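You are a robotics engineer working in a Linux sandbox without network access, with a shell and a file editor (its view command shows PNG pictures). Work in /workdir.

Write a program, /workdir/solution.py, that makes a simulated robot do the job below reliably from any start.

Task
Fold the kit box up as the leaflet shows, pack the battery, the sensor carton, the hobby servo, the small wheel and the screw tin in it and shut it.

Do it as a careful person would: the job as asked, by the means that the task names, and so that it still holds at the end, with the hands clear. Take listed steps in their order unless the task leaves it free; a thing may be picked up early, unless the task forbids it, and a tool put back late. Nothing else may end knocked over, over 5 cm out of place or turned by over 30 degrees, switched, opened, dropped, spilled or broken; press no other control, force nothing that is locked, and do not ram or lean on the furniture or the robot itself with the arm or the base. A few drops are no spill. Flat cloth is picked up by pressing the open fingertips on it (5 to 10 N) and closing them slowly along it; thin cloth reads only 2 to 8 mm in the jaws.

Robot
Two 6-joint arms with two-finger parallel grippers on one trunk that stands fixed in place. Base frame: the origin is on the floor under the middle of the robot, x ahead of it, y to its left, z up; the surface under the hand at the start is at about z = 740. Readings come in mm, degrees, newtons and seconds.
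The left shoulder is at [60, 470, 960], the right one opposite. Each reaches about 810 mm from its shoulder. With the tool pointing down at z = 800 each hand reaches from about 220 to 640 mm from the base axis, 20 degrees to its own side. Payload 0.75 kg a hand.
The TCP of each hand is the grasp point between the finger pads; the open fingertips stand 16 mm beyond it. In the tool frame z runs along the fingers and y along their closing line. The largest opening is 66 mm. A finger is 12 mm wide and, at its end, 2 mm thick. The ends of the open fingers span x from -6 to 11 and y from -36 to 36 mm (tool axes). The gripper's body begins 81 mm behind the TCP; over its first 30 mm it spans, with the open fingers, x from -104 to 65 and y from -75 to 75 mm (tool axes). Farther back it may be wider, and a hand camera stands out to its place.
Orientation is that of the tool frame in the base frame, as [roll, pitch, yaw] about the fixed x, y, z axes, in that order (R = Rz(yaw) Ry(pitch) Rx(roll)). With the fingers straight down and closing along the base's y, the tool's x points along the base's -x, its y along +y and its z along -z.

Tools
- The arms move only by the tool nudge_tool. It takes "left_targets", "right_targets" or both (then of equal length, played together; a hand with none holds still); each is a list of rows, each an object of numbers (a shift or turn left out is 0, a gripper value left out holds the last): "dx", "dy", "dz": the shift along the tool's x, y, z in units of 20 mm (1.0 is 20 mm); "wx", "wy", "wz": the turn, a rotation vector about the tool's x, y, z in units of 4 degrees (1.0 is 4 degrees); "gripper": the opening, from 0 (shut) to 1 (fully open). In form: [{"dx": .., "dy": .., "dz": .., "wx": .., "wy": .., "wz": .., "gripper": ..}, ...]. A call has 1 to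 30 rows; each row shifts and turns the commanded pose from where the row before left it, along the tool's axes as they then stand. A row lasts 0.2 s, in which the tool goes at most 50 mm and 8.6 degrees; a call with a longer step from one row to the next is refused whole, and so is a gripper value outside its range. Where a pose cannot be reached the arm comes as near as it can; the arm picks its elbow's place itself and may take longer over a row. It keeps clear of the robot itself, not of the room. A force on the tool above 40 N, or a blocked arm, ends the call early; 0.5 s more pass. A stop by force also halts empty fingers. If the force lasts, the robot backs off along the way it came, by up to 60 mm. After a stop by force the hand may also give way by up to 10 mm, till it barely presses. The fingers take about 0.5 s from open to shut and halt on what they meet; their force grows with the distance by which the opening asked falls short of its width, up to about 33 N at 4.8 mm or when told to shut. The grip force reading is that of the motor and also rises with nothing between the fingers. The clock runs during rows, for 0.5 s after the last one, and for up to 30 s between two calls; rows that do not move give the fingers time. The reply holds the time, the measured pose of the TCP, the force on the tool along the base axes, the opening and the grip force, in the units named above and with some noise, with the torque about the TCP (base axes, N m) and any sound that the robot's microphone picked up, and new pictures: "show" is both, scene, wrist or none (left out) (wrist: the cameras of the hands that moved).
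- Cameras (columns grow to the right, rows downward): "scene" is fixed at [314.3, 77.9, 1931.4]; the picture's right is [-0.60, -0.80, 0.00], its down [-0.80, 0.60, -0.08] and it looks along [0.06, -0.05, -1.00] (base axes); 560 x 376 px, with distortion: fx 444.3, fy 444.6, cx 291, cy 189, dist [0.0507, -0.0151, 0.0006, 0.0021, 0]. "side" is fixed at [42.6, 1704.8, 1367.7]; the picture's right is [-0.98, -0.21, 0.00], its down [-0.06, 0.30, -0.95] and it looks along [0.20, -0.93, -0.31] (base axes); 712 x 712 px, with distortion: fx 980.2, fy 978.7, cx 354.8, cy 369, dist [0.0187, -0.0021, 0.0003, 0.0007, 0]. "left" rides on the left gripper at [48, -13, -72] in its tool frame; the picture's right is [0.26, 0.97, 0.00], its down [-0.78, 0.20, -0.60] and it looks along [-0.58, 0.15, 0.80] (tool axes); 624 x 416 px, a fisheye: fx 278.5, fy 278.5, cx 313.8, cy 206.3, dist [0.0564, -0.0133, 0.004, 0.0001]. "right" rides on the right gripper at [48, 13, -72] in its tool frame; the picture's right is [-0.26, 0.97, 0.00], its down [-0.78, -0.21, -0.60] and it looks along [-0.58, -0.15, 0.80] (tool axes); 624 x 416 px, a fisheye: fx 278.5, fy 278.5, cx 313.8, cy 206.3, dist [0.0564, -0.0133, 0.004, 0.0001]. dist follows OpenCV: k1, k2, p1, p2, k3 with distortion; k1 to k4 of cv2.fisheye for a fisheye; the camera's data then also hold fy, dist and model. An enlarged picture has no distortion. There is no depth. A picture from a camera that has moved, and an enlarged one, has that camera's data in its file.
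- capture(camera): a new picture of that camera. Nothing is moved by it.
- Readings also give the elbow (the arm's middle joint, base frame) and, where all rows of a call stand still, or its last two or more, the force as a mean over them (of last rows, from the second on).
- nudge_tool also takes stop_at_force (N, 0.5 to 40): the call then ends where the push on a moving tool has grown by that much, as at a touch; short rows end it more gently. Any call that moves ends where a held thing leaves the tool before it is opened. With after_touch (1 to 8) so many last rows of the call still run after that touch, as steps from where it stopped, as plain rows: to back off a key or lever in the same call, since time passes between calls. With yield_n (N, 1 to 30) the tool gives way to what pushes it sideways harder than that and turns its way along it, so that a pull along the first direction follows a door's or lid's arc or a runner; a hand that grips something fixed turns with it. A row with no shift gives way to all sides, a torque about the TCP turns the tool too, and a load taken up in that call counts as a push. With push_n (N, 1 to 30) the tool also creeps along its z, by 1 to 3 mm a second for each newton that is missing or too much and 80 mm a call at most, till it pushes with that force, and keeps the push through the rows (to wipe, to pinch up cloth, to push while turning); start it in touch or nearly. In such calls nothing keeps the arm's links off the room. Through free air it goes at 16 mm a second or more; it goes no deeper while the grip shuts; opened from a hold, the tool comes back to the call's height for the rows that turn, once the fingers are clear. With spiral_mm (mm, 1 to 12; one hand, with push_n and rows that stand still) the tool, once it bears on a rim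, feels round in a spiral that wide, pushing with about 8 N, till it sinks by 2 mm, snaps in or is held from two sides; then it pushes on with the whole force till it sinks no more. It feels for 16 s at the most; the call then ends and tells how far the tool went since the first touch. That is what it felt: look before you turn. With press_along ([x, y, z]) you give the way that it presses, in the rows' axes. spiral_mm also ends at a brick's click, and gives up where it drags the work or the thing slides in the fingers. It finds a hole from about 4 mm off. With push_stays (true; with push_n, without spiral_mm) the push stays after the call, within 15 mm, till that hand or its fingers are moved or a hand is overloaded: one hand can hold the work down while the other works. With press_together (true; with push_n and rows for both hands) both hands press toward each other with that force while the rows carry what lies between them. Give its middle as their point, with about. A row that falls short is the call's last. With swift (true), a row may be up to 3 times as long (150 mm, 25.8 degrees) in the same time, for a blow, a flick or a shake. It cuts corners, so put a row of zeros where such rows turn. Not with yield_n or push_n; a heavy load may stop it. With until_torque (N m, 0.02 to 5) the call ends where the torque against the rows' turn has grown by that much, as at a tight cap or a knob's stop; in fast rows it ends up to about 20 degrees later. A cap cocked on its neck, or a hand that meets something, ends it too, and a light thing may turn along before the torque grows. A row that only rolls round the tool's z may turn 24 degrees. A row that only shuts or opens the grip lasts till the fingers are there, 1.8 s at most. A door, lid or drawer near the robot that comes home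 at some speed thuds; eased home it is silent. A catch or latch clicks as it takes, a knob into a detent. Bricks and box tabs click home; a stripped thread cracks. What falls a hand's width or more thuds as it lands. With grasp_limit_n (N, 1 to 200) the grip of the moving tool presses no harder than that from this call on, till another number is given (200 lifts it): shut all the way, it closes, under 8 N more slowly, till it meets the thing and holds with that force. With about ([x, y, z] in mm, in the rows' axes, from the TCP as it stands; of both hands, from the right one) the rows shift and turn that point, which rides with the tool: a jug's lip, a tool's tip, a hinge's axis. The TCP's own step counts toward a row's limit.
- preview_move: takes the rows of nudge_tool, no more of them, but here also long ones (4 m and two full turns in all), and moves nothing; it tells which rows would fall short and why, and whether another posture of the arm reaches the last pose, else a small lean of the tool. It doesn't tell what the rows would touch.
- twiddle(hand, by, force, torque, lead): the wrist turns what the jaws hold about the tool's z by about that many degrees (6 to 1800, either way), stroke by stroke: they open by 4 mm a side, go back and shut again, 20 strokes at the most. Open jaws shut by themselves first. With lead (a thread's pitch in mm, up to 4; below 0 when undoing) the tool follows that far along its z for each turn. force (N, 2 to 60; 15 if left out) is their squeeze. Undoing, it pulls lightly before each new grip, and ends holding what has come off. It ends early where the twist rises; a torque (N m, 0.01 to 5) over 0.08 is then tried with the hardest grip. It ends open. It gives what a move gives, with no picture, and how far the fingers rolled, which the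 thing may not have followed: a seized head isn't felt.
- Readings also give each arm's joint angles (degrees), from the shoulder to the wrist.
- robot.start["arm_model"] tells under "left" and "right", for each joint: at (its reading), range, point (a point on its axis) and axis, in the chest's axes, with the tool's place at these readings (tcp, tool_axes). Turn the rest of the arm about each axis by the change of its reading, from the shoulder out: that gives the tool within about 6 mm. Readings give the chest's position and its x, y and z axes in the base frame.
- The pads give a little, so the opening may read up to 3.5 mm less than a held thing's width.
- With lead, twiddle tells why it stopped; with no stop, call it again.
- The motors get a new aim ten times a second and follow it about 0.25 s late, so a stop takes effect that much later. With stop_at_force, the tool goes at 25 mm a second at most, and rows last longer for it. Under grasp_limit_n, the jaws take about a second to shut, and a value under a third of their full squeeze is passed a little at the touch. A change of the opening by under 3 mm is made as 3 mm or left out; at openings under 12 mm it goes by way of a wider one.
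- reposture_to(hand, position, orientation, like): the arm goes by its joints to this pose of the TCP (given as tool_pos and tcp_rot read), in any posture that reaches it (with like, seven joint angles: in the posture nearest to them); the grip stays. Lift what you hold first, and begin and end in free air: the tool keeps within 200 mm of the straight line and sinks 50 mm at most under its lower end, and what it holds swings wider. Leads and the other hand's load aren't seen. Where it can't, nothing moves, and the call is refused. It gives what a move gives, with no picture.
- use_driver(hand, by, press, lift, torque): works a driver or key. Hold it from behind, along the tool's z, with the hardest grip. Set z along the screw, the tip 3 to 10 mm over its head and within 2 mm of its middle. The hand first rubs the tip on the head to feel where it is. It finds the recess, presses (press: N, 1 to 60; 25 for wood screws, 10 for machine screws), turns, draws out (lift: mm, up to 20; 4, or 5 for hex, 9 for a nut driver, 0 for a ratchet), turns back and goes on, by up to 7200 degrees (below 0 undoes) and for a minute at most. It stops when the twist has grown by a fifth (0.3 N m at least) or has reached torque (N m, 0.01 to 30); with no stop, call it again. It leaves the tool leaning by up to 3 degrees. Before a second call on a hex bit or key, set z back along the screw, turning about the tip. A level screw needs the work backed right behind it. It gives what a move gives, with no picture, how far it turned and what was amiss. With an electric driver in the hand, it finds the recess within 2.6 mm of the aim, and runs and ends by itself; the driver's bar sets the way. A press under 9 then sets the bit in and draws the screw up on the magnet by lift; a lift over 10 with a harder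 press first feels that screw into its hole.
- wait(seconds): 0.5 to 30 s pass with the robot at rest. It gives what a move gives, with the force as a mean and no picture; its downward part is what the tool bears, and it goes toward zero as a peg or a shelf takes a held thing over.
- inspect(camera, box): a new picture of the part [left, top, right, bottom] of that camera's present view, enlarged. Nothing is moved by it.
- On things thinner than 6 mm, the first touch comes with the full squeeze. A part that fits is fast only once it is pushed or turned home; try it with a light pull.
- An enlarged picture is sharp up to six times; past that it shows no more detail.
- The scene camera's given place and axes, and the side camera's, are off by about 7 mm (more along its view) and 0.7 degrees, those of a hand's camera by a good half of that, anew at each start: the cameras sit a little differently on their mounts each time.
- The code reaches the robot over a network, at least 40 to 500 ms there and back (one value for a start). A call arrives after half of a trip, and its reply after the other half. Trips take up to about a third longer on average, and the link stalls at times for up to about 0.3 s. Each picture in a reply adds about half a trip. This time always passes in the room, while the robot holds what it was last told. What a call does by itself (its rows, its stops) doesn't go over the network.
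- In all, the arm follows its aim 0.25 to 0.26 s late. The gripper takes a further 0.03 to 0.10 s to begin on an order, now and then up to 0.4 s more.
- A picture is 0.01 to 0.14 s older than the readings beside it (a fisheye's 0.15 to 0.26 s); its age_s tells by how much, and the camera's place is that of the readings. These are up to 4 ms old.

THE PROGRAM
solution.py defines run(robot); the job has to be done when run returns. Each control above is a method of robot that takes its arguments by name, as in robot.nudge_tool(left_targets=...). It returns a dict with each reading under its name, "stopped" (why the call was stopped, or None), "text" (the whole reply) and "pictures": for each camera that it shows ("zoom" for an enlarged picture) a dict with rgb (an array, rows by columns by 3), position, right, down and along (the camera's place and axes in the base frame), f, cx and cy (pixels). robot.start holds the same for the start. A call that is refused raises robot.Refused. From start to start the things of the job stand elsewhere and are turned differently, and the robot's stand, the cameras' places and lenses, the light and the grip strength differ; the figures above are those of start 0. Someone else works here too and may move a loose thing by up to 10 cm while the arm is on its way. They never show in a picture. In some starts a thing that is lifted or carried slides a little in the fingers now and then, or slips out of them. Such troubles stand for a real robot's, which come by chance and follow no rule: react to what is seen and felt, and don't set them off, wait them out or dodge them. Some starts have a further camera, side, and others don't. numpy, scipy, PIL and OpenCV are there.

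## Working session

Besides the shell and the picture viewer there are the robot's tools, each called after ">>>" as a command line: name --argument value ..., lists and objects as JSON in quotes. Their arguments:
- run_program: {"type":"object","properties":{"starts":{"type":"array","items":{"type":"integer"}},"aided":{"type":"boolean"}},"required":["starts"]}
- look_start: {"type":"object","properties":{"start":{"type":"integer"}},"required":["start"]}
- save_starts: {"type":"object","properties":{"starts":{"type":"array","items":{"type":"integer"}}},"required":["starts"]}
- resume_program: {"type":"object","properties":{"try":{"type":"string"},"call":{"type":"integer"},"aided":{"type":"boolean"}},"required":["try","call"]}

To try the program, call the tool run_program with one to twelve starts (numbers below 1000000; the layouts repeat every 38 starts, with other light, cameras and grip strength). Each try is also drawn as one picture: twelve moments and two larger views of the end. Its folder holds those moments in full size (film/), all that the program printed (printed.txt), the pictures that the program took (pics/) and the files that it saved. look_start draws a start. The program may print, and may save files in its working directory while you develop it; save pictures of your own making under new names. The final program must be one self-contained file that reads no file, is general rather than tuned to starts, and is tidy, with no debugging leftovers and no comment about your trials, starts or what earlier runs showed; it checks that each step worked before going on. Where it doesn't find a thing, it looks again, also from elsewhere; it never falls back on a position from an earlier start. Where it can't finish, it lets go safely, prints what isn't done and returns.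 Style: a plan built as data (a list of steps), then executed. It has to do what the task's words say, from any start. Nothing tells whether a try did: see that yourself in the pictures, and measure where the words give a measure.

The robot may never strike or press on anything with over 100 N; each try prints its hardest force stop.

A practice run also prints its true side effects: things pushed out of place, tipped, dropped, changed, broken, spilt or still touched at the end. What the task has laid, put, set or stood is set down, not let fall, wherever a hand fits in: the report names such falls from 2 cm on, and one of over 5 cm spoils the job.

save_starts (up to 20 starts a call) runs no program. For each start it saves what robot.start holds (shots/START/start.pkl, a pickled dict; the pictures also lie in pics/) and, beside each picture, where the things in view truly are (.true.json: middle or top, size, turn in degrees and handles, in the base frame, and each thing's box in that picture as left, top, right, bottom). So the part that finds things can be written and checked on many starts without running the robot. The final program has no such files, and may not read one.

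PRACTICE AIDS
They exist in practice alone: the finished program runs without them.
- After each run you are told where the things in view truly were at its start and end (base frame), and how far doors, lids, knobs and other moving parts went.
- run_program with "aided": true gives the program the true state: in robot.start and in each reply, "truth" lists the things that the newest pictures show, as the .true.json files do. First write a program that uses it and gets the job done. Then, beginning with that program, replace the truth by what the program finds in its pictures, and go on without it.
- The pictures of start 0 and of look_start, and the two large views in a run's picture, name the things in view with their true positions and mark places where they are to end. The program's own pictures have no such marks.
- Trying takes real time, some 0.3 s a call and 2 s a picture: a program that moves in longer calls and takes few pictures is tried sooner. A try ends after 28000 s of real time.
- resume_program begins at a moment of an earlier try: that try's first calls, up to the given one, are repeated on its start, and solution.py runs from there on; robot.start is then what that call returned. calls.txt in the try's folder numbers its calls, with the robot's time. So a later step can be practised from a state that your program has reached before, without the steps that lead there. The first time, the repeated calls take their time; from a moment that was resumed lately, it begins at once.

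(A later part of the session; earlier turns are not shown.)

```bash
cd /workdir && cat src/h_job.py | head -520
```

```text
# ---------------------------------------------------------------- the job

NEAR, MIDDLE, FAR = 1, 0, -1
FRONT, BACK = -1, 1
WORK_ROOM = mirrored([(60, -228), (162, -140), (162, 200), (138, 315), (75, 382)])


def distance_to(points, hull):
    """How far points lie outside the convex hull of other points, seen from above."""
    hull = cv2.convexHull(np.float32(hull)[:, :2].copy())
    return -np.array([cv2.pointPolygonTest(hull, (float(p[0]), float(p[1])), True) for p in points])


def footprint(box):
    return box.point(np.vstack(box.outlines()))


def between(box, at, n):
    """The box at n + 1 even steps from where it is to another place."""
    way = np.r_[at[:2] - box.at[:2], wrap(at[2] - box.at[2])]
    return [box.moved(box.at + t * way) for t in np.linspace(0, 1, n + 1)]


class Job:
    """The steps. Each begins by looking at how things stand, so that it can be done again after a mishap."""

    def __init__(self, robot):
        self.hands = Hands(robot)
        self.items = {item.name: item for item in make_items()}
        self.box = Box(0, 0, 0)
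        self.holds = {}                        # where a hand is pinning the box down
        self.scene = None                      # the scene camera's corrected place and axes
        self.seen = {'table': False, 'yellow': False}      # which cells of TOP have shown these colours
        self.stand = None                      # the corners of the leaflet's stand
        self.furniture = []
        self.near = 1                          # the sign of the box's x on the robot's side
        self.front, self.rear = self.hands.arms
        self.edge = -np.inf                    # the x of the table's edge
        self.window = {}                       # the range of x in which each side of the box can be worked on

    # -- moving and looking

    def move(self, arm, ways, height=None, **options):
        """Plays ways with one hand, braced by the other if that holds the box; with a height, travels there first."""
        ways = ways if isinstance(ways, list) else [ways]
        self.holds.pop(arm, None)
        if height is not None:
            if not arm.fits(arm.route(ways[0], height) + ways[1:]):
                ways = [arm.eased(way) for way in ways]
            ways = arm.route(ways[0], height) + ways[1:]
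        options.setdefault('brace', next(iter(self.holds), None) if any(w.push[:2].any() for w in ways) else None)
        self.hands.move({arm: ways}, **options)

    def view(self, arm, way=None, height=110):
        """A picture from a hand's camera, taken at a way."""
        if way is None:
            reply = self.hands.call('capture', camera=arm.name)
        else:
            self.move(arm, arm.eased(Way(way.p, way.R, OPENING, dwell=1)), height, show='wrist')
            reply = self.hands.reply
        return View(reply['pictures'][arm.name]).ride_on(arm, self.edge, self.stand)

    def vantage(self, y, z=130, tilt=20, aside=None):
        """A way from which a hand at one end of the box looks along it; or across it, from so far toward the robot."""
        end = (0, np.sign(y))
        return Way(self.box.point(self.near * (aside or 0), y, z),
                   lean(self.box, end, tilt, end if aside is None else (self.near, 0)))

    def look(self, arm, *ways, creases=(), folds=None, height=110):
        """Finds the box and the angles of some creases anew; folds: the ways in which these may stand."""
        views = [self.view(arm, way, height) for way in ways or [None]]
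        box, share, score = locate(self.box, views, creases, folds)
        if share < .6 or score < 18:
            views.append(self.view(arm, Way(arm.goal[0] + vec(-35, 0, 50), arm.goal[1]), height))
            box, share, score = locate(self.box, views, creases, folds)
        if share < .5:
            raise Failed('the box is not where it was')
        if score < 10:
            raise Failed('a panel cannot be made out')
        self.box.at, self.box.fold = box.at, box.fold

    def gauge(self, arm, name, angles, ways, others=(), height=80):
        """Measures a crease."""
        self.look(arm, *ways, creases=(name, *others), folds=[{name: angle} for angle in angles], height=height)
        return self.box.fold[name]

    def overview(self):
        """Takes both hands aside for a picture from the scene camera."""
        self.holds.clear()
        for arm in self.hands.arms:
            self.hands.swing(arm, vec(150, arm.side * 230, 1030), aim(-Z, -Y * arm.side), arm.home)
        view = View(self.hands.call('capture', camera='scene')['pictures']['scene'])
        view.p, view.R = self.scene or (view.p, view.R)
        return view

    def hold(self, arm, at, R, force=22):
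        """Pins the box down at a point with the shut fingertips."""
        if self.holds.get(arm) == at:
            return
        p, beside = self.box.point(at), arm in self.holds and abs(self.holds[arm][1] - at[1]) < 30
        R = arm.eased(Way(p, arm.eased(Way(p + Z * 60, R)).R)).R
        self.move(arm, [touching(p + Z * (18 if beside else 60), R), touching(p + Z * 6, R, step=25),
                        touching(p, R, force, step=1.5)], 20 if beside else 100, grasp_limit_n=200)
        if abs(arm.tip()[2] - arm.goal[0][2]) > 7:
            raise Failed('the %s hand did not land on the box' % arm.name)
        self.holds[arm] = at

    def hold_floor(self, arm, y, x=0, force=22):
        end = FRONT if arm is self.front else BACK
        self.hold(arm, (x, y, CARD), lean(self.box, (0, end), 26 if y > END else 20, (0, -end)), force)

    def let_go(self):
        """Opens what is gripped and lifts both hands clear."""
        self.holds.clear()
        for arm in (self.rear, self.front):
            for _ in range(2):
                p, R = arm.pose()
                grip = min(OPENING, arm.width + 14) if arm.width > 1.5 else 0
                try:
                    if p[2] < TABLE + 140:
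                        self.move(arm, [Way(p + Z, R, grip, step=.5, dwell=2), Way(p + Z * 30, R, step=8),
                                        arm.eased(Way(vec(*p[:2], TABLE + 150), R))])
                    break
                except Failed:
                    continue

    def find_again(self):
        """Looks for the box with the scene camera; a hand's camera chooses between that place and the last one."""
        if self.scene is None:
            return
        moved = self.box.moved(self.box.at)
        find_box(self.overview(), moved, moved.at[2] + np.arange(-40, 41, 2.), 150)
        if np.linalg.norm(moved.at - self.box.at) > 14:
            views = [self.view(self.front, self.vantage(-150, 220))]
            self.box.at = max((locate(box, views) for box in (self.box, moved)), key=lambda found: found[1])[0].at

    # -- finding things

    def survey(self):
        """Finds the blank, calibrates both arms against it, and finds the things."""
        for arm in self.hands.arms:
            arm.forget()
        scene = self.overview()
        if find_box(scene, self.box, np.arange(0, 360, 2.)) < .45:
            raise Failed('the blank is not in sight')
        self.calibrate()
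        fit_view(scene, self.box, (8, 5, 3, 2), (8, .8))
        self.scene = scene.p, scene.R
        self.near = 1 if cosd(self.box.at[2]) < 0 else -1
        self.front, self.rear = self.hands.arms[::self.near]
        self.search(list(self.items.values()), scene)
        self.lay_out()

    def lay_out(self):
        """Notes the furniture, and where a hand fits between the box and the robot's body or the stand."""
        table = self.seen['table']
        self.furniture = [solid(c) for c in (self.stand, find_bin(self.seen['yellow'] & ~table)) if c is not None]
        for arm in self.hands.arms:
            arm.furniture = [BODY] + self.furniture
        self.edge = TOP[0][0] + 10 * (np.flatnonzero(table[:55].sum(1) < 16).max(initial=0) + 1)
        stand = np.inf if self.stand is None else self.stand[:, 0].min()
        for which, body, apart in ((NEAR, 388, 135), (MIDDLE, 355, 135), (FAR, 345, 166)):
            least = max(body, self.edge + 56)
            self.window[which] = least, max(least + 22, min(410, stand - apart))

    def calibrate(self):
        hands, box, sights = self.hands, self.box, []
        middle = vec(385, np.clip(box.point(0, 83, 0)[1], -40, 40), TABLE)
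        for arm in hands.arms:
            hands.swing(arm, vec(330, arm.side * 250, 960), aim(-Z, -X), arm.home)
        for x, y, z, turn, ahead, aside in ((-10, 130, 190, -20, 0, 0), (30, 150, 110, -80, -10, 0),
                                            (-40, 190, 70, -80, 0, -15), (-60, 170, 90, -20, 15, -10),
                                            (20, 170, 70, 40, -15, 5), (-20, 150, 90, 80, 0, 5)):
            hands.move({arm: Way(middle + vec(x, arm.side * y, z),
                                 aim(vec(sind(ahead), arm.side * sind(aside), -1), rot(Z * arm.side * turn) @ -X),
                                 OPENING, dwell=1) for arm in hands.arms}, show='wrist')
            first = not sights
            for arm in hands.arms:
                view = View(hands.reply['pictures'][arm.name]).ride_on(arm)
                if first:
                    arm.mount = fit_mount([view])
                tried = []
                for shift in ((0, 0), (25, 0), (-25, 0), (0, 25), (0, -25))[:5 if first else 1]:
                    view.place()
                    view.p = view.p + (*shift, 0)
                    tried.append(fit_view(view, box, (30, 20, 12, 6, 3, 2), (15, 4)))
                sights.append(max(tried, key=lambda sight: sight.count))
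            if first:
                calibrate(box, sights)
        for arm in hands.arms:
            arm.mount = fit_mount([sight.view for sight in sights if sight.view.arm is arm])
        seen = [sight for sight in sights if sight.count >= 35]
        if len(seen) < len(sights) - 2 or calibrate(box, seen) > 1.3:
            raise Failed('the pictures of the blank do not agree')

    def search(self, items, scene):
        """Looks for things all over the table: with the scene camera, then with the hands' from several places."""
        def scour(view):
            for item in items:
                at, score = item.find(view, *TOP)
                if score > max(item.score, item.sure):
                    item.at, item.score = at, score
            plan = Plan(view, *TOP, 10., 0)
            self.seen = {colour: cells | (plan.maps[colour] > .6) for colour, cells in self.seen.items()}
            if self.stand is None:
                self.stand = find_stand(view)

        for item in items:
            item.score = 0.
        scour(scene)
        for x, y, turn in ((300, 380, 0), (330, 300, 60), (400, 420, -50), (400, 200, 0)):
            ways = {arm: Way(vec(x, arm.side * y, 990), aim(-Z, rot(Z * arm.side * turn) @ -X), OPENING, dwell=1)
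                    for arm in self.hands.arms}
            self.hands.move({arm: arm.route(way, 150) for arm, way in ways.items()}, show='wrist')
            for arm in self.hands.arms:
                scour(View(self.hands.reply['pictures'][arm.name]).ride_on(arm))
            if all(item.score for item in items):
                return

    def nearest(self, p):
        return self.hands.left if p[1] > 0 else self.hands.right

    def facing(self, arm, item, height, turn):
        """A way from which a hand looks at a thing: over it, or as much nearer the shoulder as is needed."""
        inward = arm.inward(item.at)
        R = aim(-Z, rot(Z * turn) @ inward)
        for back in range(0, 400, 20):
            p = vec(*item.at[:2], TABLE + height) + inward * back
            if arm.span(p) < 545 and room(self.furniture, p, R, OPENING) > 2 * BERTH:
                break
        return Way(p, R)

    def spot(self, item):
        """Looks closely at where a thing was, and all over the table if it is not there."""
        for _ in range(2):
            if item.at is not None:
                arm = self.nearest(item.at)
                for height, turn in ((110, 0), (190, 60)):
                    view = self.view(arm, self.facing(arm, item, height, turn))
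                    at, score = item.find(view, item.at[:2] - 160, item.at[:2] + 160)
                    if score > max(.6, item.sure):
                        item.at = at
                        return
            self.search([item], self.overview())
        raise Failed('the %s is not in sight' % item.name)

    # -- handling things

    def others(self, item):
        return [other for other in self.items.values() if other is not item and other.at is not None]

    def around(self, item):
        """The other things and the box's standing panels, as solids."""
        panels = [self.box.point(outline) for outline in self.box.outlines() if outline[:, 2].max() > 12]
        return ([solid(other.top()) for other in self.others(item)]
                + [solid(np.vstack([panel + d for d in np.r_[np.eye(3), -np.eye(3)] * CARD])) for panel in panels])

    def free_places(self, item, arm, keep_out, margin):
        """Bare places in the open for a thing, within easy reach and outside some outlines; the nearest first."""
        bare = cv2.erode(np.uint8(self.seen['table']), np.ones((2 * int((item.radius + 10) / 10) + 1,) * 2, np.uint8))
        places = np.argwhere(bare) * 10. + TOP[0]
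        places = np.c_[places, np.full(len(places), TABLE)]
        places = places[(np.abs(arm.span(places) - 380) < 170) & (places[:, 1] * arm.side > 0)]
        ring = np.array([rot(Z * a) @ vec(120, 0, 112) for a in range(0, 360, 8)])
        places = places[gap(arm.furniture, places[:, None] + ring).min(1) > BERTH + 8]
        for outline, apart in [(other.top(), 26) for other in self.others(item)] + [(o, margin) for o in keep_out]:
            places = places[distance_to(places, outline) > item.radius + apart]
        if not len(places):
            raise Failed('there is no room for the ' + item.name)
        return places[np.linalg.norm(places[:, :2] - item.at[:2], axis=1).argsort()]

    def stays(self, item, arm, way):
        """Looks at a thing from close above it; returns whether it lies about as it was last seen."""
        was = item.at
        at, score = item.find(self.view(arm, way, 65), was[:2] - 150, was[:2] + 150)
        if score < max(.6, item.sure):
            raise Failed('the %s is no longer where it was' % item.name)
        item.at = at
        return np.linalg.norm((at - was)[:2]) < 14 and abs(wrap(at[2] - was[2], 180)) < 15

    def open_place(self, item, arm):
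        """The place in the open to which a thing is best drawn."""
        p, outlines = item.top_point(), [other.top() for other in self.others(item)] + [footprint(self.box)]
        outlines += [] if self.stand is None else [self.stand]

        def freedom(to):
            gaps = [distance_to(np.linspace(p, to, 8), outline) for outline in outlines]
            return min(min(0, d[1:].min() - min(d[0], item.radius + 5)) * 8 for d in gaps) - np.linalg.norm(to - p)

        places = self.free_places(item, arm, [footprint(self.box)], 45)[:300] + Z * THICK
        return max(places[np.linalg.norm(places - p, axis=1) > 25], key=freedom)

    def plan_rake(self, item, arm, to):
        """How far from its middle, and with which tool axes, the hand gets at a thing's top to draw it to a place."""
        inward, around, options = arm.inward(item.at), self.around(item), []
        for aside, tilt, swing, turn in lattice((0, item.width / 2 - 10), (-22, -12, 0, 12, 22, 31, 39),
                                                range(-30, 31, 15), range(-100, 101, 25)):
            toward, p = rot(Z * swing) @ inward, item.top_point() + aside * inward
            R = aim(-Z * cosd(tilt) - toward * sind(tilt), rot(Z * turn) @ toward)
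            space = min(BERTH, room(arm.furniture, p, R, 0))
            if arm.easy(p, R) and space > 0 and room(around, p, R, 0) > 5:
                options.append((space - (aside + abs(tilt) + abs(swing) / 4 + abs(turn) / 8) / 20, space, aside * inward, R))
        for slack in (3, BERTH):
            for _, space, aside, R in sorted(options, key=lambda option: -option[0])[:60]:
                first, *ways = sum(rake_ways(item.top_point() + aside, to + aside, R), [])
                if (all(arm.easy(way.p, way.R) and room(around, way.p, way.R, 0) > 5 for way in [first] + ways)
                        and arm.fits(arm.route(first, 100) + ways, max(-2, space - slack))):
                    return aside, R
        raise Failed('the %s is out of reach' % item.name)

    def rake(self, item, arm):
        """Draws a thing that an upright hand cannot take into the open, with the fingertips on its top."""
        to = self.open_place(item, arm)
        aside, R = self.plan_rake(item, arm, to)
        if not self.stays(item, arm, rake_ways(item.top_point() + aside, to + aside, R)[0][0]):
            return
        aside, R = self.plan_rake(item, arm, to)
        p = item.top_point() + aside + 2 * Z
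        self.move(arm, rake_ways(p, to + aside, R)[0], 65)
        for _ in range(4):
            if arm.force[2] < 13:
                p = p - 1.5 * Z
                self.move(arm, touching(p, R, 9, dwell=1))
        if abs(arm.tip()[2] - arm.goal[0][2]) > 7:
            raise Failed('the fingertips did not land on the ' + item.name)
        self.move(arm, rake_ways(p, vec(*to[:2], min(to[2], p[2])) + aside, R)[1])
        item.at[:2] = to[:2]
        self.spot(item)

    def grip_axes(self, item, arm):
        """Tool axes for taking a thing from above, with as much room as may be; None if there is none."""
        p, inward, around = item.grip_point(), arm.inward(item.at), self.around(item)
        first, step = (rot(Z * item.at[2]) @ X, 180) if item.period else (inward, 30)
        options = [aim(-Z, rot(Z * turn) @ first) for turn in range(0, 360, step)]
        options = [(min(12, room(around, p, R, item.opening)), R) for R in options if R[:, 0] @ inward > -.88
                   and min(room(arm.furniture, p + Z * h, R, OPENING) for h in (0, 30, 60)) > BERTH]
        options = [(space + 4 * R[:, 0] @ inward, R) for space, R in options if space > 3]
        return max(options, key=lambda option: option[0])[1] if options and arm.span(p) < 590 else None

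    def grasp(self, item):
        """Takes a thing that was just seen; returns the hand and the thing's middle on its underside in tool axes."""
        for _ in range(7):
            arm, yaw = self.nearest(item.at), item.at[2]
            R = self.grip_axes(item, arm)
            if R is None:
                self.rake(item, arm)
            elif self.stays(item, arm, Way(vec(*item.at[:2], TABLE + 65), R)):
                break
        else:
            raise Failed('the hand does not get at the ' + item.name)
        R = rot(Z * wrap(item.at[2] - yaw, 180)) @ R
        p = item.grip_point()
        self.move(arm, [Way(p + Z * 30, R, item.opening), Way(p, R, step=8)], step=20)
        if arm.tip()[2] - p[2] > 6:
            raise Failed('the hand met something at the ' + item.name)
        self.move(arm, Way(p, R, 0, dwell=5), grasp_limit_n=25)
        if abs(arm.width + 1.5 - item.width) > 5:
            raise Failed('the %s is not properly in the fingers' % item.name)
        return arm, R.T @ (vec(*item.at[:2], TABLE) - p)

    def carry_ways(self, item, arm, p1, R1):
        """Ways that keep a gripped thing low, rise only to pass over the box, and go round the furniture."""
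        p0, R0 = arm.pose()
        for corner in [p0] + [vec(min(p0[0], x), *p0[1:]) for x in self.box.at[0] + vec(70, 0)]:
            path = np.r_[np.linspace(p0, corner, 3)[:-1], np.linspace(corner, p1, 9)]
            turns = np.r_[0, 0, np.linspace(0, arm.heading(p1, R1) - arm.heading(corner, R0), 9)]
            path[:, 2] = TABLE + np.interp(distance_to(path, footprint(self.box)) - item.radius, (25, 90), (HIGH + 23, 36))
            ways = [Way(p0 + Z * 12, R0, step=6)] + [arm.eased(Way(p, rot(Z * a) @ R0)) for p, a in zip(path, turns)]
            apart = gap(self.furniture, path)
            if apart.min() >= min(apart[0] - 2, item.radius + BERTH) and arm.fits(ways, BERTH):
                break
        return ways

    def carry(self, item, arm, offset, to, R, before_setting_down=None):
        """Carries a gripped thing to a place and sets it down there."""
        (p0, R0), p1 = arm.pose(), to - R @ offset
        ways = self.carry_ways(item, arm, p1, R)
        try:
            self.move(arm, ways, step=25, laden=True)
            if before_setting_down:
                to, R = before_setting_down()
                p1 = to - R @ offset
            self.move(arm, [arm.eased(Way(vec(*p1[:2], ways[-1].p[2]), R)), Way(p1 + Z * 10, R, step=12),
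                            Way(p1 - Z, R, push=-3 * Z, step=3)], laden=True)
            if abs(arm.width + 1.5 - item.width) > 6:
                raise Failed('the %s slipped from the fingers' % item.name)
            if np.linalg.norm((arm.tip() - p1)[:2]) > 12 or arm.tip()[2] - p1[2] > THICK + 6:
                raise Failed('the %s does not go down to its place' % item.name)
        except Failed:
            item.at[:2] = arm.tip()[:2]
            if arm.width > item.width / 2:
                self.move(arm, [Way(p0 + Z * 30, R0), Way(p0, R0, step=5)], HIGH + 23)
                item.at[:2] = p0[:2]
            raise
        p = vec(*p1[:2], max(p1[2], arm.tip()[2] - 2))
        self.move(arm, [Way(p, R, min(OPENING, item.width + 10), dwell=3), Way(p + Z * 25, R, step=8),
                        arm.eased(Way(vec(*p[:2], TABLE + 95), R))], step=20)
        item.at = vec(*to[:2], item.at[2] + rotvec(R @ R0.T)[2])

    # -- the steps

    def work_place(self, y, which):
        return vec(self.window[which][1] - 12, self.near * y, 90 + 90 * self.near)

    def clear(self):
        """Moves the things that lie where the blank and the fingers will pass."""
        sweep = between(self.box, self.work_place(50, FAR), 4)
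        places = [self.box.moved(self.work_place(50, which)) for which in (FAR, NEAR)]
        keep_out = [np.vstack([footprint(box) for box in sweep]),
                    np.vstack([box.point(np.c_[WORK_ROOM, np.zeros(len(WORK_ROOM))]) for box in places])]

        def in_the_way(item):
            return any(distance_to([item.at], outline)[0] < item.radius + 4 for outline in keep_out)

        for item in self.items.values():
            if item.at is not None and in_the_way(item):
                self.spot(item)
                if in_the_way(item):
                    arm, offset = self.grasp(item)
                    self.carry(item, arm, offset, self.free_places(item, arm, keep_out, 20)[0], arm.goal[1])

    def slide(self, y, which, focus):
        """Drags the box square to the robot and its floor to this y, with room for a hand at one side of the focus."""
        box, goal, (least, most) = self.box, self.work_place(y, which), self.window[which]

        def lies_well():
            return (least < box.point(0, focus, 0)[0] < most and abs(box.at[1] - goal[1]) < 20
                    and abs(wrap(goal[2] - box.at[2])) < 6)

        if lies_well():
            return
        for _ in range(5):
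            self.look(self.rear, self.vantage(250, 150, 10))
            if lies_well():
                return
            self.holds.clear()
            self.hold_floor(self.front, -180 if box.fold['front'] < 20 else -35, force=10)
            self.hold(self.rear, (0, 285, CARD), lean(box, (0, 1), 8, (0, 1)), 10)
            rows = 2 + int(np.linalg.norm(vec(*(goal - box.at)[:2], 4 * wrap(goal[2] - box.at[2]))) / 9)
            sweep, paths = between(box, goal, rows), {}
            for arm in self.hands.arms:
                p, R = arm.goal
                P = [b.point(box.local(p)) for b in sweep]
                along = unit(P[-1] - P[0])
                force = 10.5 + 3.5 * along @ arm.inward(p)
                paths[arm] = [arm.eased(Way(a, b.R @ box.R.T @ R, push=force * (.45 * along - Z))) for a, b in zip(P, sweep)]
                paths[arm][-1].dwell = 2
                paths[arm].append(Way(P[-1], paths[arm][-1].R, push=-force * Z, dwell=1))
            box.at = goal.copy()
            self.hands.move(paths)
        raise Failed('the box does not follow the hands')

    def pinch(self, arm, cut, width, rest, turn):
        self.move(arm, pinch_ways(cut, width, rest, turn)[0], 60, step=15)
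        u, z = cut.finger(arm, -1)
        if abs(z - CARD) > 7:
            raise Failed('the finger did not land beside the crease')
        self.move(arm, pinch_ways(cut, width, rest, turn, -u)[1], step=15, grasp_limit_n=12 if rest < 3 else 10)
        arm.nudge = arm.nudge + Z * (CARD - z)

    def fold_panel(self, arm, pin, name, crease, pitches, size, most, press, least, ears=(), drag=0.):
        """Starts a panel's crease by pinching, then bends it to most, until it stays at least at an angle."""
        box, pinched = self.box, False
        for _ in range(8):
            cut = Cut(box, *crease, pitches[0])
            ways = [cut.over(-55), cut.over(30)] if name != 'flap' else [cut.over(-20), self.vantage(420, 110)]
            angle = self.gauge(arm, name, np.arange(0, 125, 4.), ways, ears if box.fold[name] > 50 else ())
            if angle >= least:
                return
            self.hold_floor(self.front if arm is self.rear else self.rear, *pin)
            pinched = angle < (16 if pinched else 28)
            if pinched:
                self.pinch(arm, Cut(box, *crease, pitches[0]), size[0], max(0, angle), 32)
                box.fold[name] += 9
                continue
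            cut = Cut(box, *crease, pitches[1])
            bend, back = bend_ways(cut, *size, angle, most - 3 * bool(press), press, drag)
            self.move(arm, bend, 70)
            for _ in range(4):
                short = most - cut.bent(arm)
                if short < 1.5:
                    break
                last = bend[-1]
                last.p, last.step, last.dwell = last.p + cut.v(*polar(min(short, 8) * .66, most + 90)), 2, 3
                self.move(arm, last)
            self.hands.call('wait', seconds=6)
            self.move(arm, back)
            box.fold.update({name: KEEPS * most, **{ear: -40 for ear in ears}})
        raise Failed('the crease does not keep its fold')

    def fold_side(self, which):
        s = which * self.near
        self.box.loose = [('side', s)]
        self.slide(50, which, -50)
        self.fold_panel(self.front, (52, -32 * s), ('side', s), ((s * SIDE, -50), (s, 0), (0, -1)),
                        (12, 12) if which == NEAR else (15, 18), (51.7, 186), 153, 8, 84,
                        (('front ear', s), ('back ear', s)))

    def fold_wing(self, which):
        s = which * self.near
        self.box.loose = [('wing', s)]
        self.slide(140, which, 282)
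        self.fold_panel(self.rear, (164, -44 * s), ('wing', s), ((s * WING, 282), (s, 0), (0, 1)),
                        (12, 14) if which == NEAR else (4, 16), (44.4, 169), 160, 2, 94, drag=.45)

    def fold_flap(self):
        self.box.loose = ['flap']
        self.slide(140, MIDDLE, LID_END)
        self.fold_panel(self.rear, (162, 0), 'flap', ((0, LID_END), (0, 1), (self.near, 0)),
                        (0, 0), (43.4, 163), 112, 0, 52)

    def fold_ear(self, end, which):
        box, s = self.box, which * self.near
        name = ('front ear' if end == FRONT else 'back ear', s)
        arm, holder, pin = (self.front, self.rear, 60) if end == FRONT else (self.rear, self.front, -35)
        box.loose = [name]
        self.slide(50, which, end * 120)
        for _ in range(3):
```

```bash
cd /workdir && sed -n 520,780p src/h_job.py
```

```text
        for _ in range(3):
            angle = self.gauge(arm, name, np.arange(-72, 116, 5.), [self.vantage(end * 150)], [('side', s)] * (end == FRONT))
            if angle > 80:
                return
            self.hold_floor(holder, pin)
            bend, back = ear_ways(box, s, end, angle)
            self.move(arm, bend, 80, step=20)
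            self.hands.call('wait', seconds=5)
            self.move(arm, back, step=20)
            box.fold[name] = 87
        raise Failed('the ear does not stay in')

    def square_sides(self, y=-55, ears=(('front ear', 1), ('front ear', -1))):
        """Sets both sides upright, so that the inner wall will pass between them."""
        sides, height = (('side', 1), ('side', -1)), 75 if self.box.fold['front'] < 20 else 130
        for _ in range(3):
            self.look(self.front, self.vantage(-150), creases=(*sides, *ears), height=130)
            leaning = [s for _, s in sides if self.box.fold['side', s] < 87]
            if not leaning:
                return
            self.hold_floor(self.rear, y + 110)
            for s in leaning:
                self.move(self.front, square_ways(Cut(self.box, (s * SIDE, y), (s, 0), (0, -1), 15)), height, step=20)
                self.box.fold['side', s] = 90

    def front_cut(self, y=END):
        return Cut(self.box, (0, -y), (0, -1), (self.near, 0))

    def gauge_front(self):
        """Measures the front wall's angle and the sum of the two creases above it."""
        self.box.loose = ['front']
        folds = [{'front': a, 'top': .2 * b + b * b / 800, 'inner': .8 * b - b * b / 800}
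                 for a in (0, *range(10, 92, 5)) for b in (*range(0, 40, 4), *range(40, 181, 10))]
        self.look(self.front, self.vantage(-220), self.front_cut().over(10, 130, 70),
                  creases=('front', 'inner'), folds=folds, height=130)
        fold = self.box.fold
        return fold['front'], fold['top'] + fold['inner']

    def raise_front(self):
        for _ in range(6):
            front, over = self.gauge_front()
            if front > 30:
                return
            self.hold_floor(self.rear, 74)
            if over < 9:
                self.pinch(self.front, self.front_cut(ROLL), 50.1, max(0, over), 40)
                self.box.fold['inner'] = 14
            else:
                self.move(self.front, raise_ways(self.front_cut(), 50 * sind(over) + 109 * sind(front)), 60, step=20)
                self.box.fold.update(front=46, top=4, inner=15)
        raise Failed('the front wall does not stay up')

    def press_wall(self, y):
        """The rear hand presses on the top of the double wall."""
        box, arm = self.box, self.rear
        p = box.point(self.near * 75, y, HIGH + 2)
        R = arm.eased(Way(p + Z * 25, lean(box, (0, 1), 22, (0, -1)))).R
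        self.move(arm, [Way(p + Z * 25, R, 0), Way(p + Z * 8, R, step=8, dwell=1),
                        Way(p, R, push=box.R @ vec(0, -2, -14), step=1.5),
                        Way(p - Z, R, push=box.R @ vec(0, -3, -27), step=.5, dwell=5)], 80)
        self.move(arm, [Way(p + Z * 3, R, step=1), Way(p + Z * 25, R, step=10), Way(box.point(0, 100, 130), R)])

    def lock_front(self):
        """Rolls the inner wall over the ears, clamps it and works it up and down until its tabs click into the floor."""
        box, arm, clicks = self.box, self.front, self.hands.clicks
        if box.fold['top'] + box.fold['inner'] > 55:
            self.square_sides(-25, ())
        front, over = self.gauge_front()
        self.hold_floor(self.rear, 74)
        cut = Cut(box, (-self.near * 45, -END), (0, -1), (self.near, 0))
        box.fold.update(front=52, top=35, inner=65)
        roll = roll_ways(cut, front, over) if front < 80 else [cut.way(-3.3, z, 0, 0, grip=40) for z in (75, 16)]
        self.move(arm, roll + [clamp_way(cut, -4, 16)], 130, step=15, grasp_limit_n=200)
        for tilt in (10, 16):
            if arm.width > 11.5:
                z = arm.tip()[2] - TABLE
                self.move(arm, [clamp_way(cut, tilt, z + 1, 4), clamp_way(cut, -4, z - 1)])
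        for shift in (3, 0, 6):
            if self.hands.clicks < clicks + 2 and arm.width < 11.5:
                self.move(arm, clamp_way(cut, -4, arm.tip()[2] - TABLE), grasp_limit_n=13)
                self.press_wall(box.local(arm.tip())[1] + shift)
        p, R = arm.pose()
        self.move(arm, [Way(p, R, 45, dwell=2), Way(p + Z * 70, R)], step=15)
        if self.hands.clicks < clicks + 2 and front < 80:
            raise Failed('the tabs did not click')
        box.fold.update({'front': 90, 'top': 82, 'inner': 98, ('side', 1): 90, ('side', -1): 90,
                         ('front ear', 1): 90, ('front ear', -1): 90})
        box.loose = []
        self.look(arm, self.vantage(-150))

    def slot(self, item, arm):
        """Where a thing goes in the box, and the tool axes for setting it there."""
        away, left, across = item.slot
        camera = (0, -self.near * arm.side) if across else (self.near, 0)
        return self.box.point(-self.near * away, 4.5 - self.near * left, CARD), lean(self.box, (0, 0), 0, camera)

    def pack(self, name):
        """One hand puts a thing in its place while the other watches the box."""
        item = self.items[name]
        if item.at is None:
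            self.spot(item)
        for arm in self.hands.arms:
            if arm is not self.nearest(item.at) or arm in self.holds:
                self.look(arm, self.vantage(300 if arm is self.rear else -260, 150, 10))
        self.spot(item)
        if np.all(np.abs(self.box.local(item.grip_point())[:2]) < SIDE - 12):
            return
        arm, offset = self.grasp(item)

        def slot_now():
            self.look(self.rear if arm is self.front else self.front)
            return self.slot(item, arm)

        self.carry(item, arm, offset, *self.slot(item, arm), slot_now)

    def gauge_lid(self):
        """Measures the back wall's and the lid's angles while no hand holds them."""
        folds = [{'back': a, 'lid': b} for a in range(0, 91, 5) for b in range(0, 91, 5) if b < 1.2 * a + 10]
        folds += [{'back': a * 2 / 3, 'lid': a / 3} for a in np.arange(1.5, 20, 1.5)]
        self.look(self.rear, self.vantage(200, 280, 0, 100), self.vantage(380, 190),
                  creases=('back', 'lid'), folds=folds, height=280)
        return self.box.fold['back'], self.box.fold['lid']

    def gauge_gap(self):
        """The front hand finds the box, then sees from low down how high the lit lid or flap begins over the wall."""
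        self.box.loose = ['back']
        self.look(self.front, self.vantage(-130, 130, 27, 100), height=80)
        view = self.view(self.front, self.vantage(-190, 50, 30), 80)
        return bright_from(view, self.box), self.box.local(view.p)[1:]

    def loosen_lid(self):
        """Lifts the flat lid by its flap and puts it back, so that a finger will catch its edge."""
        grasp, lift, back = loosen_ways(self.box, self.near)
        self.move(self.rear, grasp, 80, grasp_limit_n=10)
        self.move(self.rear, lift)
        self.hands.call('wait', seconds=6)
        self.move(self.rear, back)

    def lift_lid(self, rest):
        """Bends the back wall up and the lid over, so that they stay standing."""
        up, back = lift_ways(partial(lid_way, self.box, self.near), rest)
        self.move(self.rear, up, 110, step=20)
        self.hands.call('wait', seconds=6)
        self.move(self.rear, back, step=20)

    def lower_lid(self, rest):
        """The rear hand brings the back wall up and holds the lid half shut; returns the lid's angle."""
        box, front, rear = self.box, self.front, self.rear
        over, down = lower_ways(partial(lid_way, box, self.near), rest)
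        self.move(rear, over, 250, step=20)
        if front in self.holds:
            p, R = front.pose()
            self.move(front, [Way(p + Z, R, step=.5), Way(p + box.R @ vec(0, -14, 6), R, step=6),
                              Way(box.point(0, -135, 85), R)], step=20)
        for _ in range(4):
            self.move(rear, down)
            box.fold.update(back=90, lid=66)
            lid = lid_angle(*self.gauge_gap(), box.fold['flap'])
            if 61 < lid < 71:
                return lid
            down.p = down.p + Z * np.clip(lid - 66, -8, 8)
        raise Failed('the lid is not where the hand should hold it')

    def tuck(self, lid):
        """The front hand leads the flap behind the front wall while the rear one backs the back wall."""
        box, front, rear, cut = self.box, self.front, self.rear, self.front_cut(0)
        near, bend = tuck_ways(cut, box.fold['flap'], lid)
        self.move(front, near, step=15)
        self.move(front, bend, brace=rear)
        if front.tip()[2] - bend[-1].p[2] > 10:
            raise Failed('the flap does not go behind the front wall')
        self.hands.move({front: [press_way(cut, 83, 20, 3, step=6), press_way(cut, 86, 5, 3, step=8)],
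                         rear: Way(*rear.pose(), push=cut.v(4, 0))})

    def press_lid(self):
        """Presses the lid home, no harder than it needs, and lets the creases settle."""
        box, front, rear, cut = self.box, self.front, self.rear, self.front_cut(0)
        for force in (3, 7, 11, 16):
            way = press_way(cut, 90, force=force, step=4, dwell=2)
            self.move(front, way)
            if front.tip()[2] - way.p[2] < 1:
                break
        self.hands.call('wait', seconds=8)
        q, S = rear.pose()
        self.move(rear, [Way(q + box.R @ vec(0, 4, 4), S, step=2), Way(q + box.R @ vec(0, 30, 60), S, step=15)])

    def stand_lid(self, rest):
        """With the front wall held down, lifts the lid until it stays standing; returns its two angles."""
        self.hold(self.front, (0, -93, HIGH), lean(self.box, (0, -1), 35, (0, 1)), 24)
        for _ in range(4):
            if sum(rest) > 60:
                return rest
            if sum(rest) < 3:
                self.loosen_lid()
            else:
                self.lift_lid(rest)
            rest = self.gauge_lid()
        raise Failed('the lid does not stay up')

    def shut(self):
        """Brings the lid over, tucks the flap in behind the front wall and presses the lid home."""
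        box = self.box
        box.loose = ['back']
        rest = self.gauge_lid()
        if sum(rest) < 110:
            self.look(self.front, self.vantage(-150))
            rest = self.stand_lid(rest)
        if sum(rest) < 160:
            self.tuck(self.lower_lid(rest))
        else:
            self.move(self.front, press_way(self.front_cut(0), 76), 130, step=20)
        self.press_lid()
        box.fold.update(back=90, lid=90)
        if self.gauge_gap()[0] > HIGH + 8 or sum(self.gauge_lid()) < 168:
            raise Failed('the lid does not stay down')


PLAN = [('find the blank and the things', Job.survey),
        ('make room around the blank', Job.clear),
        ('fold up the far side', Job.fold_side, FAR),
        ('fold up the near side', Job.fold_side, NEAR),
        ('fold in the near front ear', Job.fold_ear, FRONT, NEAR),
        ('fold in the far front ear', Job.fold_ear, FRONT, FAR),
        ('set the sides upright', Job.square_sides),
        ('fold up the front wall', Job.raise_front),
        ('fold down the inner wall', Job.lock_front),
        ('fold in the far back ear', Job.fold_ear, BACK, FAR),
        ('fold in the near back ear', Job.fold_ear, BACK, NEAR),
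        ('fold up the near wing', Job.fold_wing, NEAR),
        ('fold up the far wing', Job.fold_wing, FAR),
        ('fold up the flap', Job.fold_flap),
        ('slide the box between the hands', Job.slide, 10, MIDDLE, 0),
        *[('pack the ' + item.name, Job.pack, item.name) for item in make_items()],
        ('shut the lid', Job.shut)]
TRIES = 4


def attempt(job, label, step, *arguments):
    """Does one step; after a mishap, lets go, finds the box again and tries anew."""
    for tried in range(TRIES):
        try:
            if tried:
                job.find_again()
            step(job, *arguments)
            job.box.loose = []
            return True
        except (Failed, job.hands.robot.Refused) as trouble:
            print('Trouble trying to %s: %s' % (label, trouble))
            job.let_go()
    return False


def run(robot):
    job = Job(robot)
    for done, step in enumerate(PLAN):
        if not attempt(job, *step):
            print('Not done: ' + '; '.join(label for label, *_ in PLAN[done:]))
            return
    job.let_go()
    print('The box is folded, packed and shut.')
```

```bash
cd /workdir && cat src/g_paths.py
```

```text
# ---------------------------------------------------------------- paths that fold card
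# A crease keeps about 0.6 of the angle at which it was held, so each is bent well past its goal.

LID = LID_END - END - WALL
HIGH = 55.0                                    # height of the folded walls
KEEPS = .6


def polar(r, angle):
    return r * vec(cosd(angle), sind(angle))


def lean(box, toward, angle, camera):
    """Tool axes of a hand that leans toward one side of the box with its camera on another."""
    return box.R @ aim(-Z * cosd(angle) - vec(*toward, 0) * sind(angle), vec(*camera, 0))


def finger_reach(R, sign, toward, height=None):
    """How far a finger stands out from its tip's inner edge in a direction: at the tip, or at a height over it."""
    edges = np.array([(x, sign * y, 0) for x in (4.9, -4.9) for y in (0, 2.5)]) @ R.T
    if height is not None:
        slopes = np.array([(x, sign * y, -1) for x in (.21, -.35) for y in (.09, .42)]) @ R.T
        edges = edges + slopes * ((height - edges[:, 2]) / slopes[:, 2])[:, None]
    return (edges @ toward).max()


def touching(p, R, force=0, **options):
    """The way at which the lowest corner of the shut fingertips lies on a level face at p."""
    return Way(p + R[:, 0] * 4.85 * np.clip(R[2, 0] / .2, -1, 1), R, 0, -Z * force, **options)


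def moment(length, angle, rest=0):
    """What a crease of this length takes to bend, N mm."""
    return length * max(1.05, .67 + .0065 * angle) * np.clip((angle - rest) / (10 + .7 * rest), 0, 1)


class Cut:
    """The upright plane across a crease that lies on the table; u points outward, the fingers close along it."""

    def __init__(self, box, at, out, camera, pitch=0):
        self.origin, self.u, self.camera = box.point(*at, 0), box.R @ vec(*out, 0), box.R @ vec(*camera, 0)
        self.upright = aim(-Z * cosd(pitch) - self.camera * sind(pitch), self.camera)
        self.corner = 4.85 * np.tan(np.radians(pitch))

    def v(self, u, z):
        return self.u * u + Z * z

    def R(self, tilt):
        return rot(np.cross(Z, self.u) * tilt) @ self.upright

    def way(self, u, z, tilt, half, push=(0, 0), **options):
        """The hand leans outward by tilt; the point (u, z) lies outward of the fingertips' middle by half."""
        R = self.R(tilt)
        p = self.origin + self.v(u - half * cosd(tilt), z + half * sind(tilt)) - R[:, 2] * self.corner
        return Way(p, R, push=self.v(*push), **options)

    def over(self, u, z=105, back=20):
        """A way from which the hand looks along the crease."""
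        return Way(self.origin + self.v(u, z) + self.camera * back, self.upright)

    def finger(self, arm, side):
        """Where the outer (1) or the inner (-1) fingertip is, as (u, z)."""
        p, R = arm.pose()
        p = p + R[:, 1] * np.sign(R[:, 1] @ self.u) * side * arm.width / 2 + R[:, 2] * self.corner - self.origin
        return vec(p @ self.u, p[2])

    def bent(self, arm):
        """The angle of a panel that lies against the outer finger."""
        u, z = self.finger(arm, 1) + (1.5, -CARD / 2)
        return np.degrees(np.arctan2(z, u) + np.arcsin(CARD / 2 / np.hypot(u, z)))


def pinch_ways(cut, width, rest, turn, landed=8.5):
    """One fingertip pins the card inside the crease, the other grips the panel's cut edge and swings it up."""
    inside, rise, wide = 8.5, width * sind(rest), min(OPENING, width + 15)

    def at(z, tilt, opening, force=0, pull=0, **options):
        return cut.way(-inside, z + 2.5 * sind(max(tilt, 0)), -tilt, -opening / 2, (-pull, -force), **options)

    def span(tilt):
        return landed * cosd(tilt) + np.sqrt(width ** 2 - (rise + landed * sind(tilt)) ** 2)

    land = [at(12 + rise, -2, wide, grip=wide), at(5, -2, wide, step=4), at(CARD, -2, wide, 24, step=1)]
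    swing = [at(CARD, -2, span(0), 29, 4, grip=span(0) - 13, step=3, dwell=4), at(CARD, 4, span(4) - 1, 29, 4, step=4),
             at(CARD, turn, span(turn) - 3, 27, 6, step=7, dwell=5), at(CARD, turn, span(turn) - 3, 12, 3, dwell=1),
             at(CARD + 2, turn * .8, wide, grip=wide, step=5), at(10, turn / 2, wide, step=8), at(45, 0, wide)]
    return land, swing


def bend_ways(cut, width, length, rest, most, press, drag):
    """The outer finger pushes a raised panel over by its edge, then by its face; and the way back.

    It also drags along the crease, by a share of its push, lest the box turn about the hand that pins it."""
    def way(q, push=(0, 0), **options):
        way = cut.way(*q, 4, OPENING / 2, push, **options)
        way.push += cut.camera * drag * min(0, push[0])
        return way

    def at(angle, depth, share=1., down=0., extra=0., **options):
        under, M = vec(0, CARD / 2) + polar(CARD / 2, angle - 90), moment(length, angle, rest)
        if angle <= 90:
            inward = max(M / width, np.interp(angle, (35, 60), (6, 0)))
            q = under + polar(width, angle) - (0, depth)
            push = vec(-inward, max(0, M / width - inward * sind(angle)) * cosd(angle) - down)
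        else:
            q = under + polar(width - depth, angle)
            push = (polar(1, angle + 90) - polar(min(.5, (angle - 90) / 100), angle)) * M / (width - depth)
        return way(q, push * share + polar(extra, angle + 90), **options)

    depth = min(14, width * sind(rest) - 1)
    u, z = polar(width, min(rest, 90)) - (0, depth)
    bend = [way((u + 7, z + depth + 15), grip=OPENING), way((u + 7, z + 3), step=10), way((u + 6, z), step=3),
            at(rest, depth, step=2.5, dwell=1)]
    for angle in np.linspace(rest, most, int((most - rest) / 7) + 2)[1:]:
        bend.append(at(angle, np.interp(angle, (55, 90), (depth, 14)),
                       down=np.interp(angle, (45, 65), (0, 4 * (depth < 13))), step=8))
    if press:
        bend.append(at(most + 1, 14, extra=press, step=.25))
    end = KEEPS * most
    back = [at(angle, 14, .8 * (angle - end) / (most - end), step=12) for angle in np.linspace(most, end, 7)[1:]]
    u = max(0, width * cosd(end)) + 10
    return bend, back + [way((u, width - 14), step=10), way((u, width + 25))]


def square_ways(cut):
    """The outer finger nudges a wall that leans outward upright."""
    def at(u, z, force=0, **options):
        return cut.way(u, z, 4, OPENING / 2, (-force, 0), **options)
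    return [at(18, 72, grip=OPENING), at(18, 38, step=12), at(-2, 38, 3, step=4, dwell=4), at(10, 38, step=4), at(12, 75)]


def ear_ways(box, side, end, rest, most=148, r=44., height=14.):
    """One finger sweeps a side wall's ear inward, low down; and the way back."""
    R = Cut(box, (0, 0), (side, 0), (0, end), 20).R(6)
    sign = np.sign(R[:, 1] @ box.R[:, 0] * side)

    def finger(p, opening, **options):
        return Way(p - R[:, 1] * sign * opening / 2, R, opening, **options)

    def at(angle, opening, share, off=0., **options):
        ahead = box.R @ vec(-side * cosd(angle), -end * sind(angle), 0)
        reach = max(finger_reach(R, sign, ahead), finger_reach(R, sign, ahead, 50 - height))
        p = box.point(side * (SIDE - r * sind(angle)), end * (EAR + r * cosd(angle)), height)
        push = ahead * share * moment(47, angle + 45) / r
        return finger(p - ahead * (reach + CARD / 2 + off), opening, push=push, **options)

    outside = box.point(side * (SIDE + 54), end * (EAR + np.interp(rest, (-62, -45), (2, 30))), height)
    bend = [finger(outside + Z * 65, OPENING), finger(outside, OPENING),
            finger(box.point(side * (SIDE + 25), end * (EAR + 34), height), OPENING, step=10)]
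    bend += [at(a, np.interp(a, (10, 70), (OPENING, 30)), 1, step=9) for a in np.linspace(0, most, 14)]
    last = KEEPS * most - 5
    back = [at(a, 30, .9 * (a - last) / (most - last), step=14) for a in np.linspace(most, last, 5)[1:]]
    clear = at(last, 30, 0, 8)
    return bend, back + [clear, Way(clear.p + Z * 60, R)]


def inner_point(front, over, r, off=0.):
    """A point on the inner wall's outer face, r from its crease; over: the sum of the two upper creases."""
    return (vec(0, CARD / 2) + polar(WALL, front) + polar(6.7, front + over / 2) + polar(r, front + over)
            + polar(CARD / 2 + off, front + over - 90))


def raise_ways(cut, rise):
    """The outer finger pushes front wall and inner wall up together by the raised far edge."""
    def at(u, z, push=(0, 0), tilt=4, **options):
        return cut.way(u, z, tilt, OPENING / 2, push, **options)

    length, depth = 109., min(12, rise - .5)
    ways = [at(length + 8, rise + 35, grip=OPENING), at(length + 8, rise - depth + 3, step=10),
            at(length + 7, rise - depth, step=3), at(length, rise - depth, (-6, 0), step=2.5, dwell=2)]
    for angle in np.linspace(np.degrees(rise / length), 60, 8)[1:]:
        inward = np.interp(angle, (20, 50), (6, 3))
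        push = -inward, (2 - inward * sind(angle)) / cosd(angle) - 2 * (angle > 35)
        q = polar(length, angle) - (0, np.interp(angle, (35, 60), (depth, 12)))
        ways.append(at(*q, push, step=5 if angle < 15 else 8))
    for front, over, tilt in ((70, 10, 6), (85, 15, 10), (88, 25, 14), (88, 40, 18)):
        past = front + over > 90
        r = 50 - 14 * past
        q = inner_point(front, over, r) - (0, 14 * (not past))
        ways.append(at(*q, polar(230 / (r + 6 + WALL * cosd(over)), front + over + 90), tilt, step=10))
    ways[-1].dwell = 8
    return ways + [at(10, 85, tilt=10, step=14), at(50, 85, step=14), at(80, 80, step=14), at(80, 130)]


def roll_ways(cut, front, over, r=38.):
    """The inner finger rolls the inner wall over the ears while the outer one backs the front wall."""
    def at(front, over, tilt, force, opening=None, off=0., **options):
        angle = front + over
        q = inner_point(front, over, r, off) if angle > 90 else inner_point(front, over, 50.1, off) - (0, 50.1 - r)
        q = q + (2.3, -1) if angle < 155 else q
        opening = opening or (2 - q[0]) / cosd(tilt)
        return cut.way(*q, tilt, -opening / 2, polar(force, angle + 90), grip=opening, **options)

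    def behind(front, force=0, off=0., **options):
        q = polar(38, front) + polar(CARD / 2 + off, front - 90) + (0, CARD / 2)
        return cut.way(*q, 45, OPENING / 2, polar(force, front + 90), grip=OPENING, **options)

    if over < 55:
        first = at(front, over, 24, 0, OPENING, 9)
        ways = [Way(first.p + Z * 40, first.R, OPENING), first, at(front, over, 24, 1, OPENING, step=4)]
        ways += [at(a, b, 24, force, opening, step=step, dwell=2 * (b in (55, 92))) for a, b, force, opening, step in (
            (68, over + 8, 2.5, OPENING, 10), (82, 35, 3.5, OPENING, 10), (88, 55, 6, OPENING, 8),
            (88, 75, 8, OPENING, 7), (88, 92, 10, 60, 7), (89, 110, 10, None, 5)) if a >= front and b > over]
    else:
        first = behind(front, 0, 6, step=10)
        ways = [Way(first.p + cut.v(45, 45), first.R, OPENING), first, behind(65, 3, step=5), behind(78, 5, step=5),
                behind(88, 6, step=5, dwell=2), at(89, 92, 30, 3, step=7), at(89, 110, 22, 5, step=5)]
    return ways + [at(90, 135, 16, 8, step=5, dwell=2), at(90, 155, 8, 4, step=5), at(90, 170, 0, 0, step=4, dwell=1)]


def clamp_way(cut, tilt, z, lift=0):
    """The fingers shut on the double wall; leaning outward, they draw the inner wall up."""
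    return cut.way(-3.3, z, tilt, 0, (0, lift), grip=0, step=4, dwell=5)


def lid_point(back, lid, r, off=0.):
    """A point (y, z) on the lid's middle plane, r from its crease and off toward its inner side."""
    return vec(END, CARD / 2) + polar(WALL, back) + polar(r, back + lid) + polar(off, back + lid + 90)


def lid_angle(height, eye, flap):
    """The lid's angle at which, seen from the eye (y, z), the flap's edge lies at a height over the front wall's foot."""
    lids = np.arange(85, 44, -1.)
    y, z = np.array([lid_point(90, lid, LID) + polar(43.4, 90 + lid + flap) - eye for lid in lids]).T
    return np.interp(height, eye[1] - z * (END + eye[0]) / y, lids)


def loosen_ways(box, near, most=56):
    """The lid is lifted by its flap and put back, after which its edge stands clear of the table."""
    cut = Cut(box, (0, 0), (0, 1), (near, 0))

    def at(angle, **options):
        q = lid_point(angle / 2, angle / 2, LID) + polar(22, 90 + angle / 4)
        return cut.way(*q, -angle / 4, 0, **options)

    grasp = [Way(at(0).p + Z * 60, at(0).R, 54), at(0, step=10), at(0, grip=0, dwell=6)]
    lift = [at(angle, step=14) for angle in np.linspace(0, most, 6)[1:]]
    free = at(most * KEEPS, grip=60, dwell=2)
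    return grasp, lift, [at(most * KEEPS, step=14), free, Way(free.p + box.R @ vec(0, 10, 70), at(0).R, step=14)]


def lid_way(box, near, back, lid, r, opening=0, push=(0, 0), off=0., **options):
    """The leading fingertip lies on the lid r from its crease; or, while the lid overhangs, its flank on the edge."""
    R = Cut(box, (0, 0), (0, 1), (near, 0)).R(30)
    rear = np.sign(R[:, 1] @ box.R[:, 1])
    ahead = box.R @ vec(0, *polar(1, max(back + lid, 85) + 90))
    if back + lid > 85 or opening:
        p = box.point(0, *lid_point(back, lid, r, -CARD / 2)) - ahead * (finger_reach(R, -rear, ahead) + off)
    else:
        p = box.point(0, *lid_point(back, lid, LID + 1, -CARD / 2)) - Z * (LID - r)
        p = p - ahead * (finger_reach(R, -rear, ahead, LID - r) + off)
    if lid > 60:
        opening = min(opening, (END + 2.5 - box.local(p)[1]) / cosd(30))
    return Way(p + R[:, 1] * rear * opening / 2, R, opening, box.R @ vec(0, *push), **options)


def lift_ways(at, rest):
    """The shut fingers push the lid up by its edge, on the widest arc, so that the back wall rises first; and back."""
    r = LID - min(25, lid_point(*rest, LID)[1] - 9)
    first = at(*rest, r, off=32)
    up = [Way(first.p + Z * 90, first.R, 0), first, at(*rest, r, off=16, step=6),
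          at(*rest, r, 0, (-3, 0), off=5, step=3, dwell=2)]
    for angle in np.linspace(sum(rest), 90, 13)[1:]:
        push = np.interp(angle, (30, 60), (-3, -1.5)), np.interp(angle, (10, 30), (.7, 0))
        up.append(at(angle * .85, angle * .15, r, 0, push, max(0, 6 - angle / 4), step=8 if angle < 20 else 16))
    up += [at(back, lid, r, 0, polar(1.5, back + lid + 90), step=12) for back, lid in ((86, 16), (90, 26), (90, 40), (90, 55))]
    return up, [at(75, 45, r, step=16), at(60, 35, r, step=16), at(60, 35, r, off=65)]


def lower_ways(at, rest):
    """One finger pushes the standing lid over, low down, till the other backs the back wall; and a little farther."""
    first = at(*rest, 45, OPENING, off=25 + max(0, LID * cosd(sum(rest))))
    over = [Way(first.p + Z * 150, first.R, OPENING), first, at(*rest, 45, OPENING, (-1, 0), step=10),
            at(90, max(32, rest[1]), 45, OPENING, (-4.5, 0), step=6, dwell=3)]
    down = [at(90, lid, r, OPENING, polar(3.8, 180 + lid) - (1, 0), step=4) for lid, r in ((45, 52), (58, 56), (67, 57))]
    return over + down[:2], down[2]


def tuck_ways(cut, flap, lid, r=30., opening=43.):
    """The outer finger bends the flap in under the half-shut lid; the inner one, on the lid, then takes both down."""
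    def at(lid, flap, force=0., down=0., off=0., **options):
        angle = 90 + lid + flap
        y, z = lid_point(90, lid, LID) + polar(r, angle) + polar(CARD / 2 + off, angle - 90)
        return cut.way(-y, z, 31, opening / 2, (-force, -down), grip=opening, **options)

    near = [at(lid, flap, off=30), at(lid, flap, step=6)]
    near.insert(0, Way(near[0].p + cut.v(30, 0), near[0].R, opening, dwell=1))
    bend = [at(lid, flap + t * (106 - flap), 2 + 8 * t, step=4, dwell=4 * (t == 1)) for t in (.25, .5, .75, 1)]
    return near, bend + [at(a, min(106, 183 - a), 10, 2, step=5, dwell=2 * (a == 81)) for a in (73, 77, 81)]


def press_way(cut, lid, tilt=-5, force=0., opening=56., **options):
    """The inner fingertip lies on the lid near its front edge."""
    y, z = lid_point(90, lid, LID - 38, -CARD / 2)
    return cut.way(-y, z, tilt, -opening / 2, (0, -force), grip=opening, **options)


def rake_ways(p, to, R):
    """The shut fingertips press on the top of a thing; and draw it along, the hand coming upright as it goes."""
    along, upright = unit(to - p), aim(-Z, R[:, 0])
    turn = rotvec(upright @ R.T)
    land = [touching(p + along * 20 + Z * 45, R), touching(p + Z * 20, R, step=10), touching(p + Z * 6, R, step=6),
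            touching(p, R, 9, step=1.5, dwell=1)]
    drag = [touching(p + (to - p) * t - Z / 2, rot(turn * t) @ R, 9, step=10) for t in (.04, .35, .7, 1)]
    for way in drag:
        way.push = way.push + 4 * along
    return land, drag + [touching(to + Z * 3, upright, step=1), touching(to + Z * 45, upright, step=12)]
```

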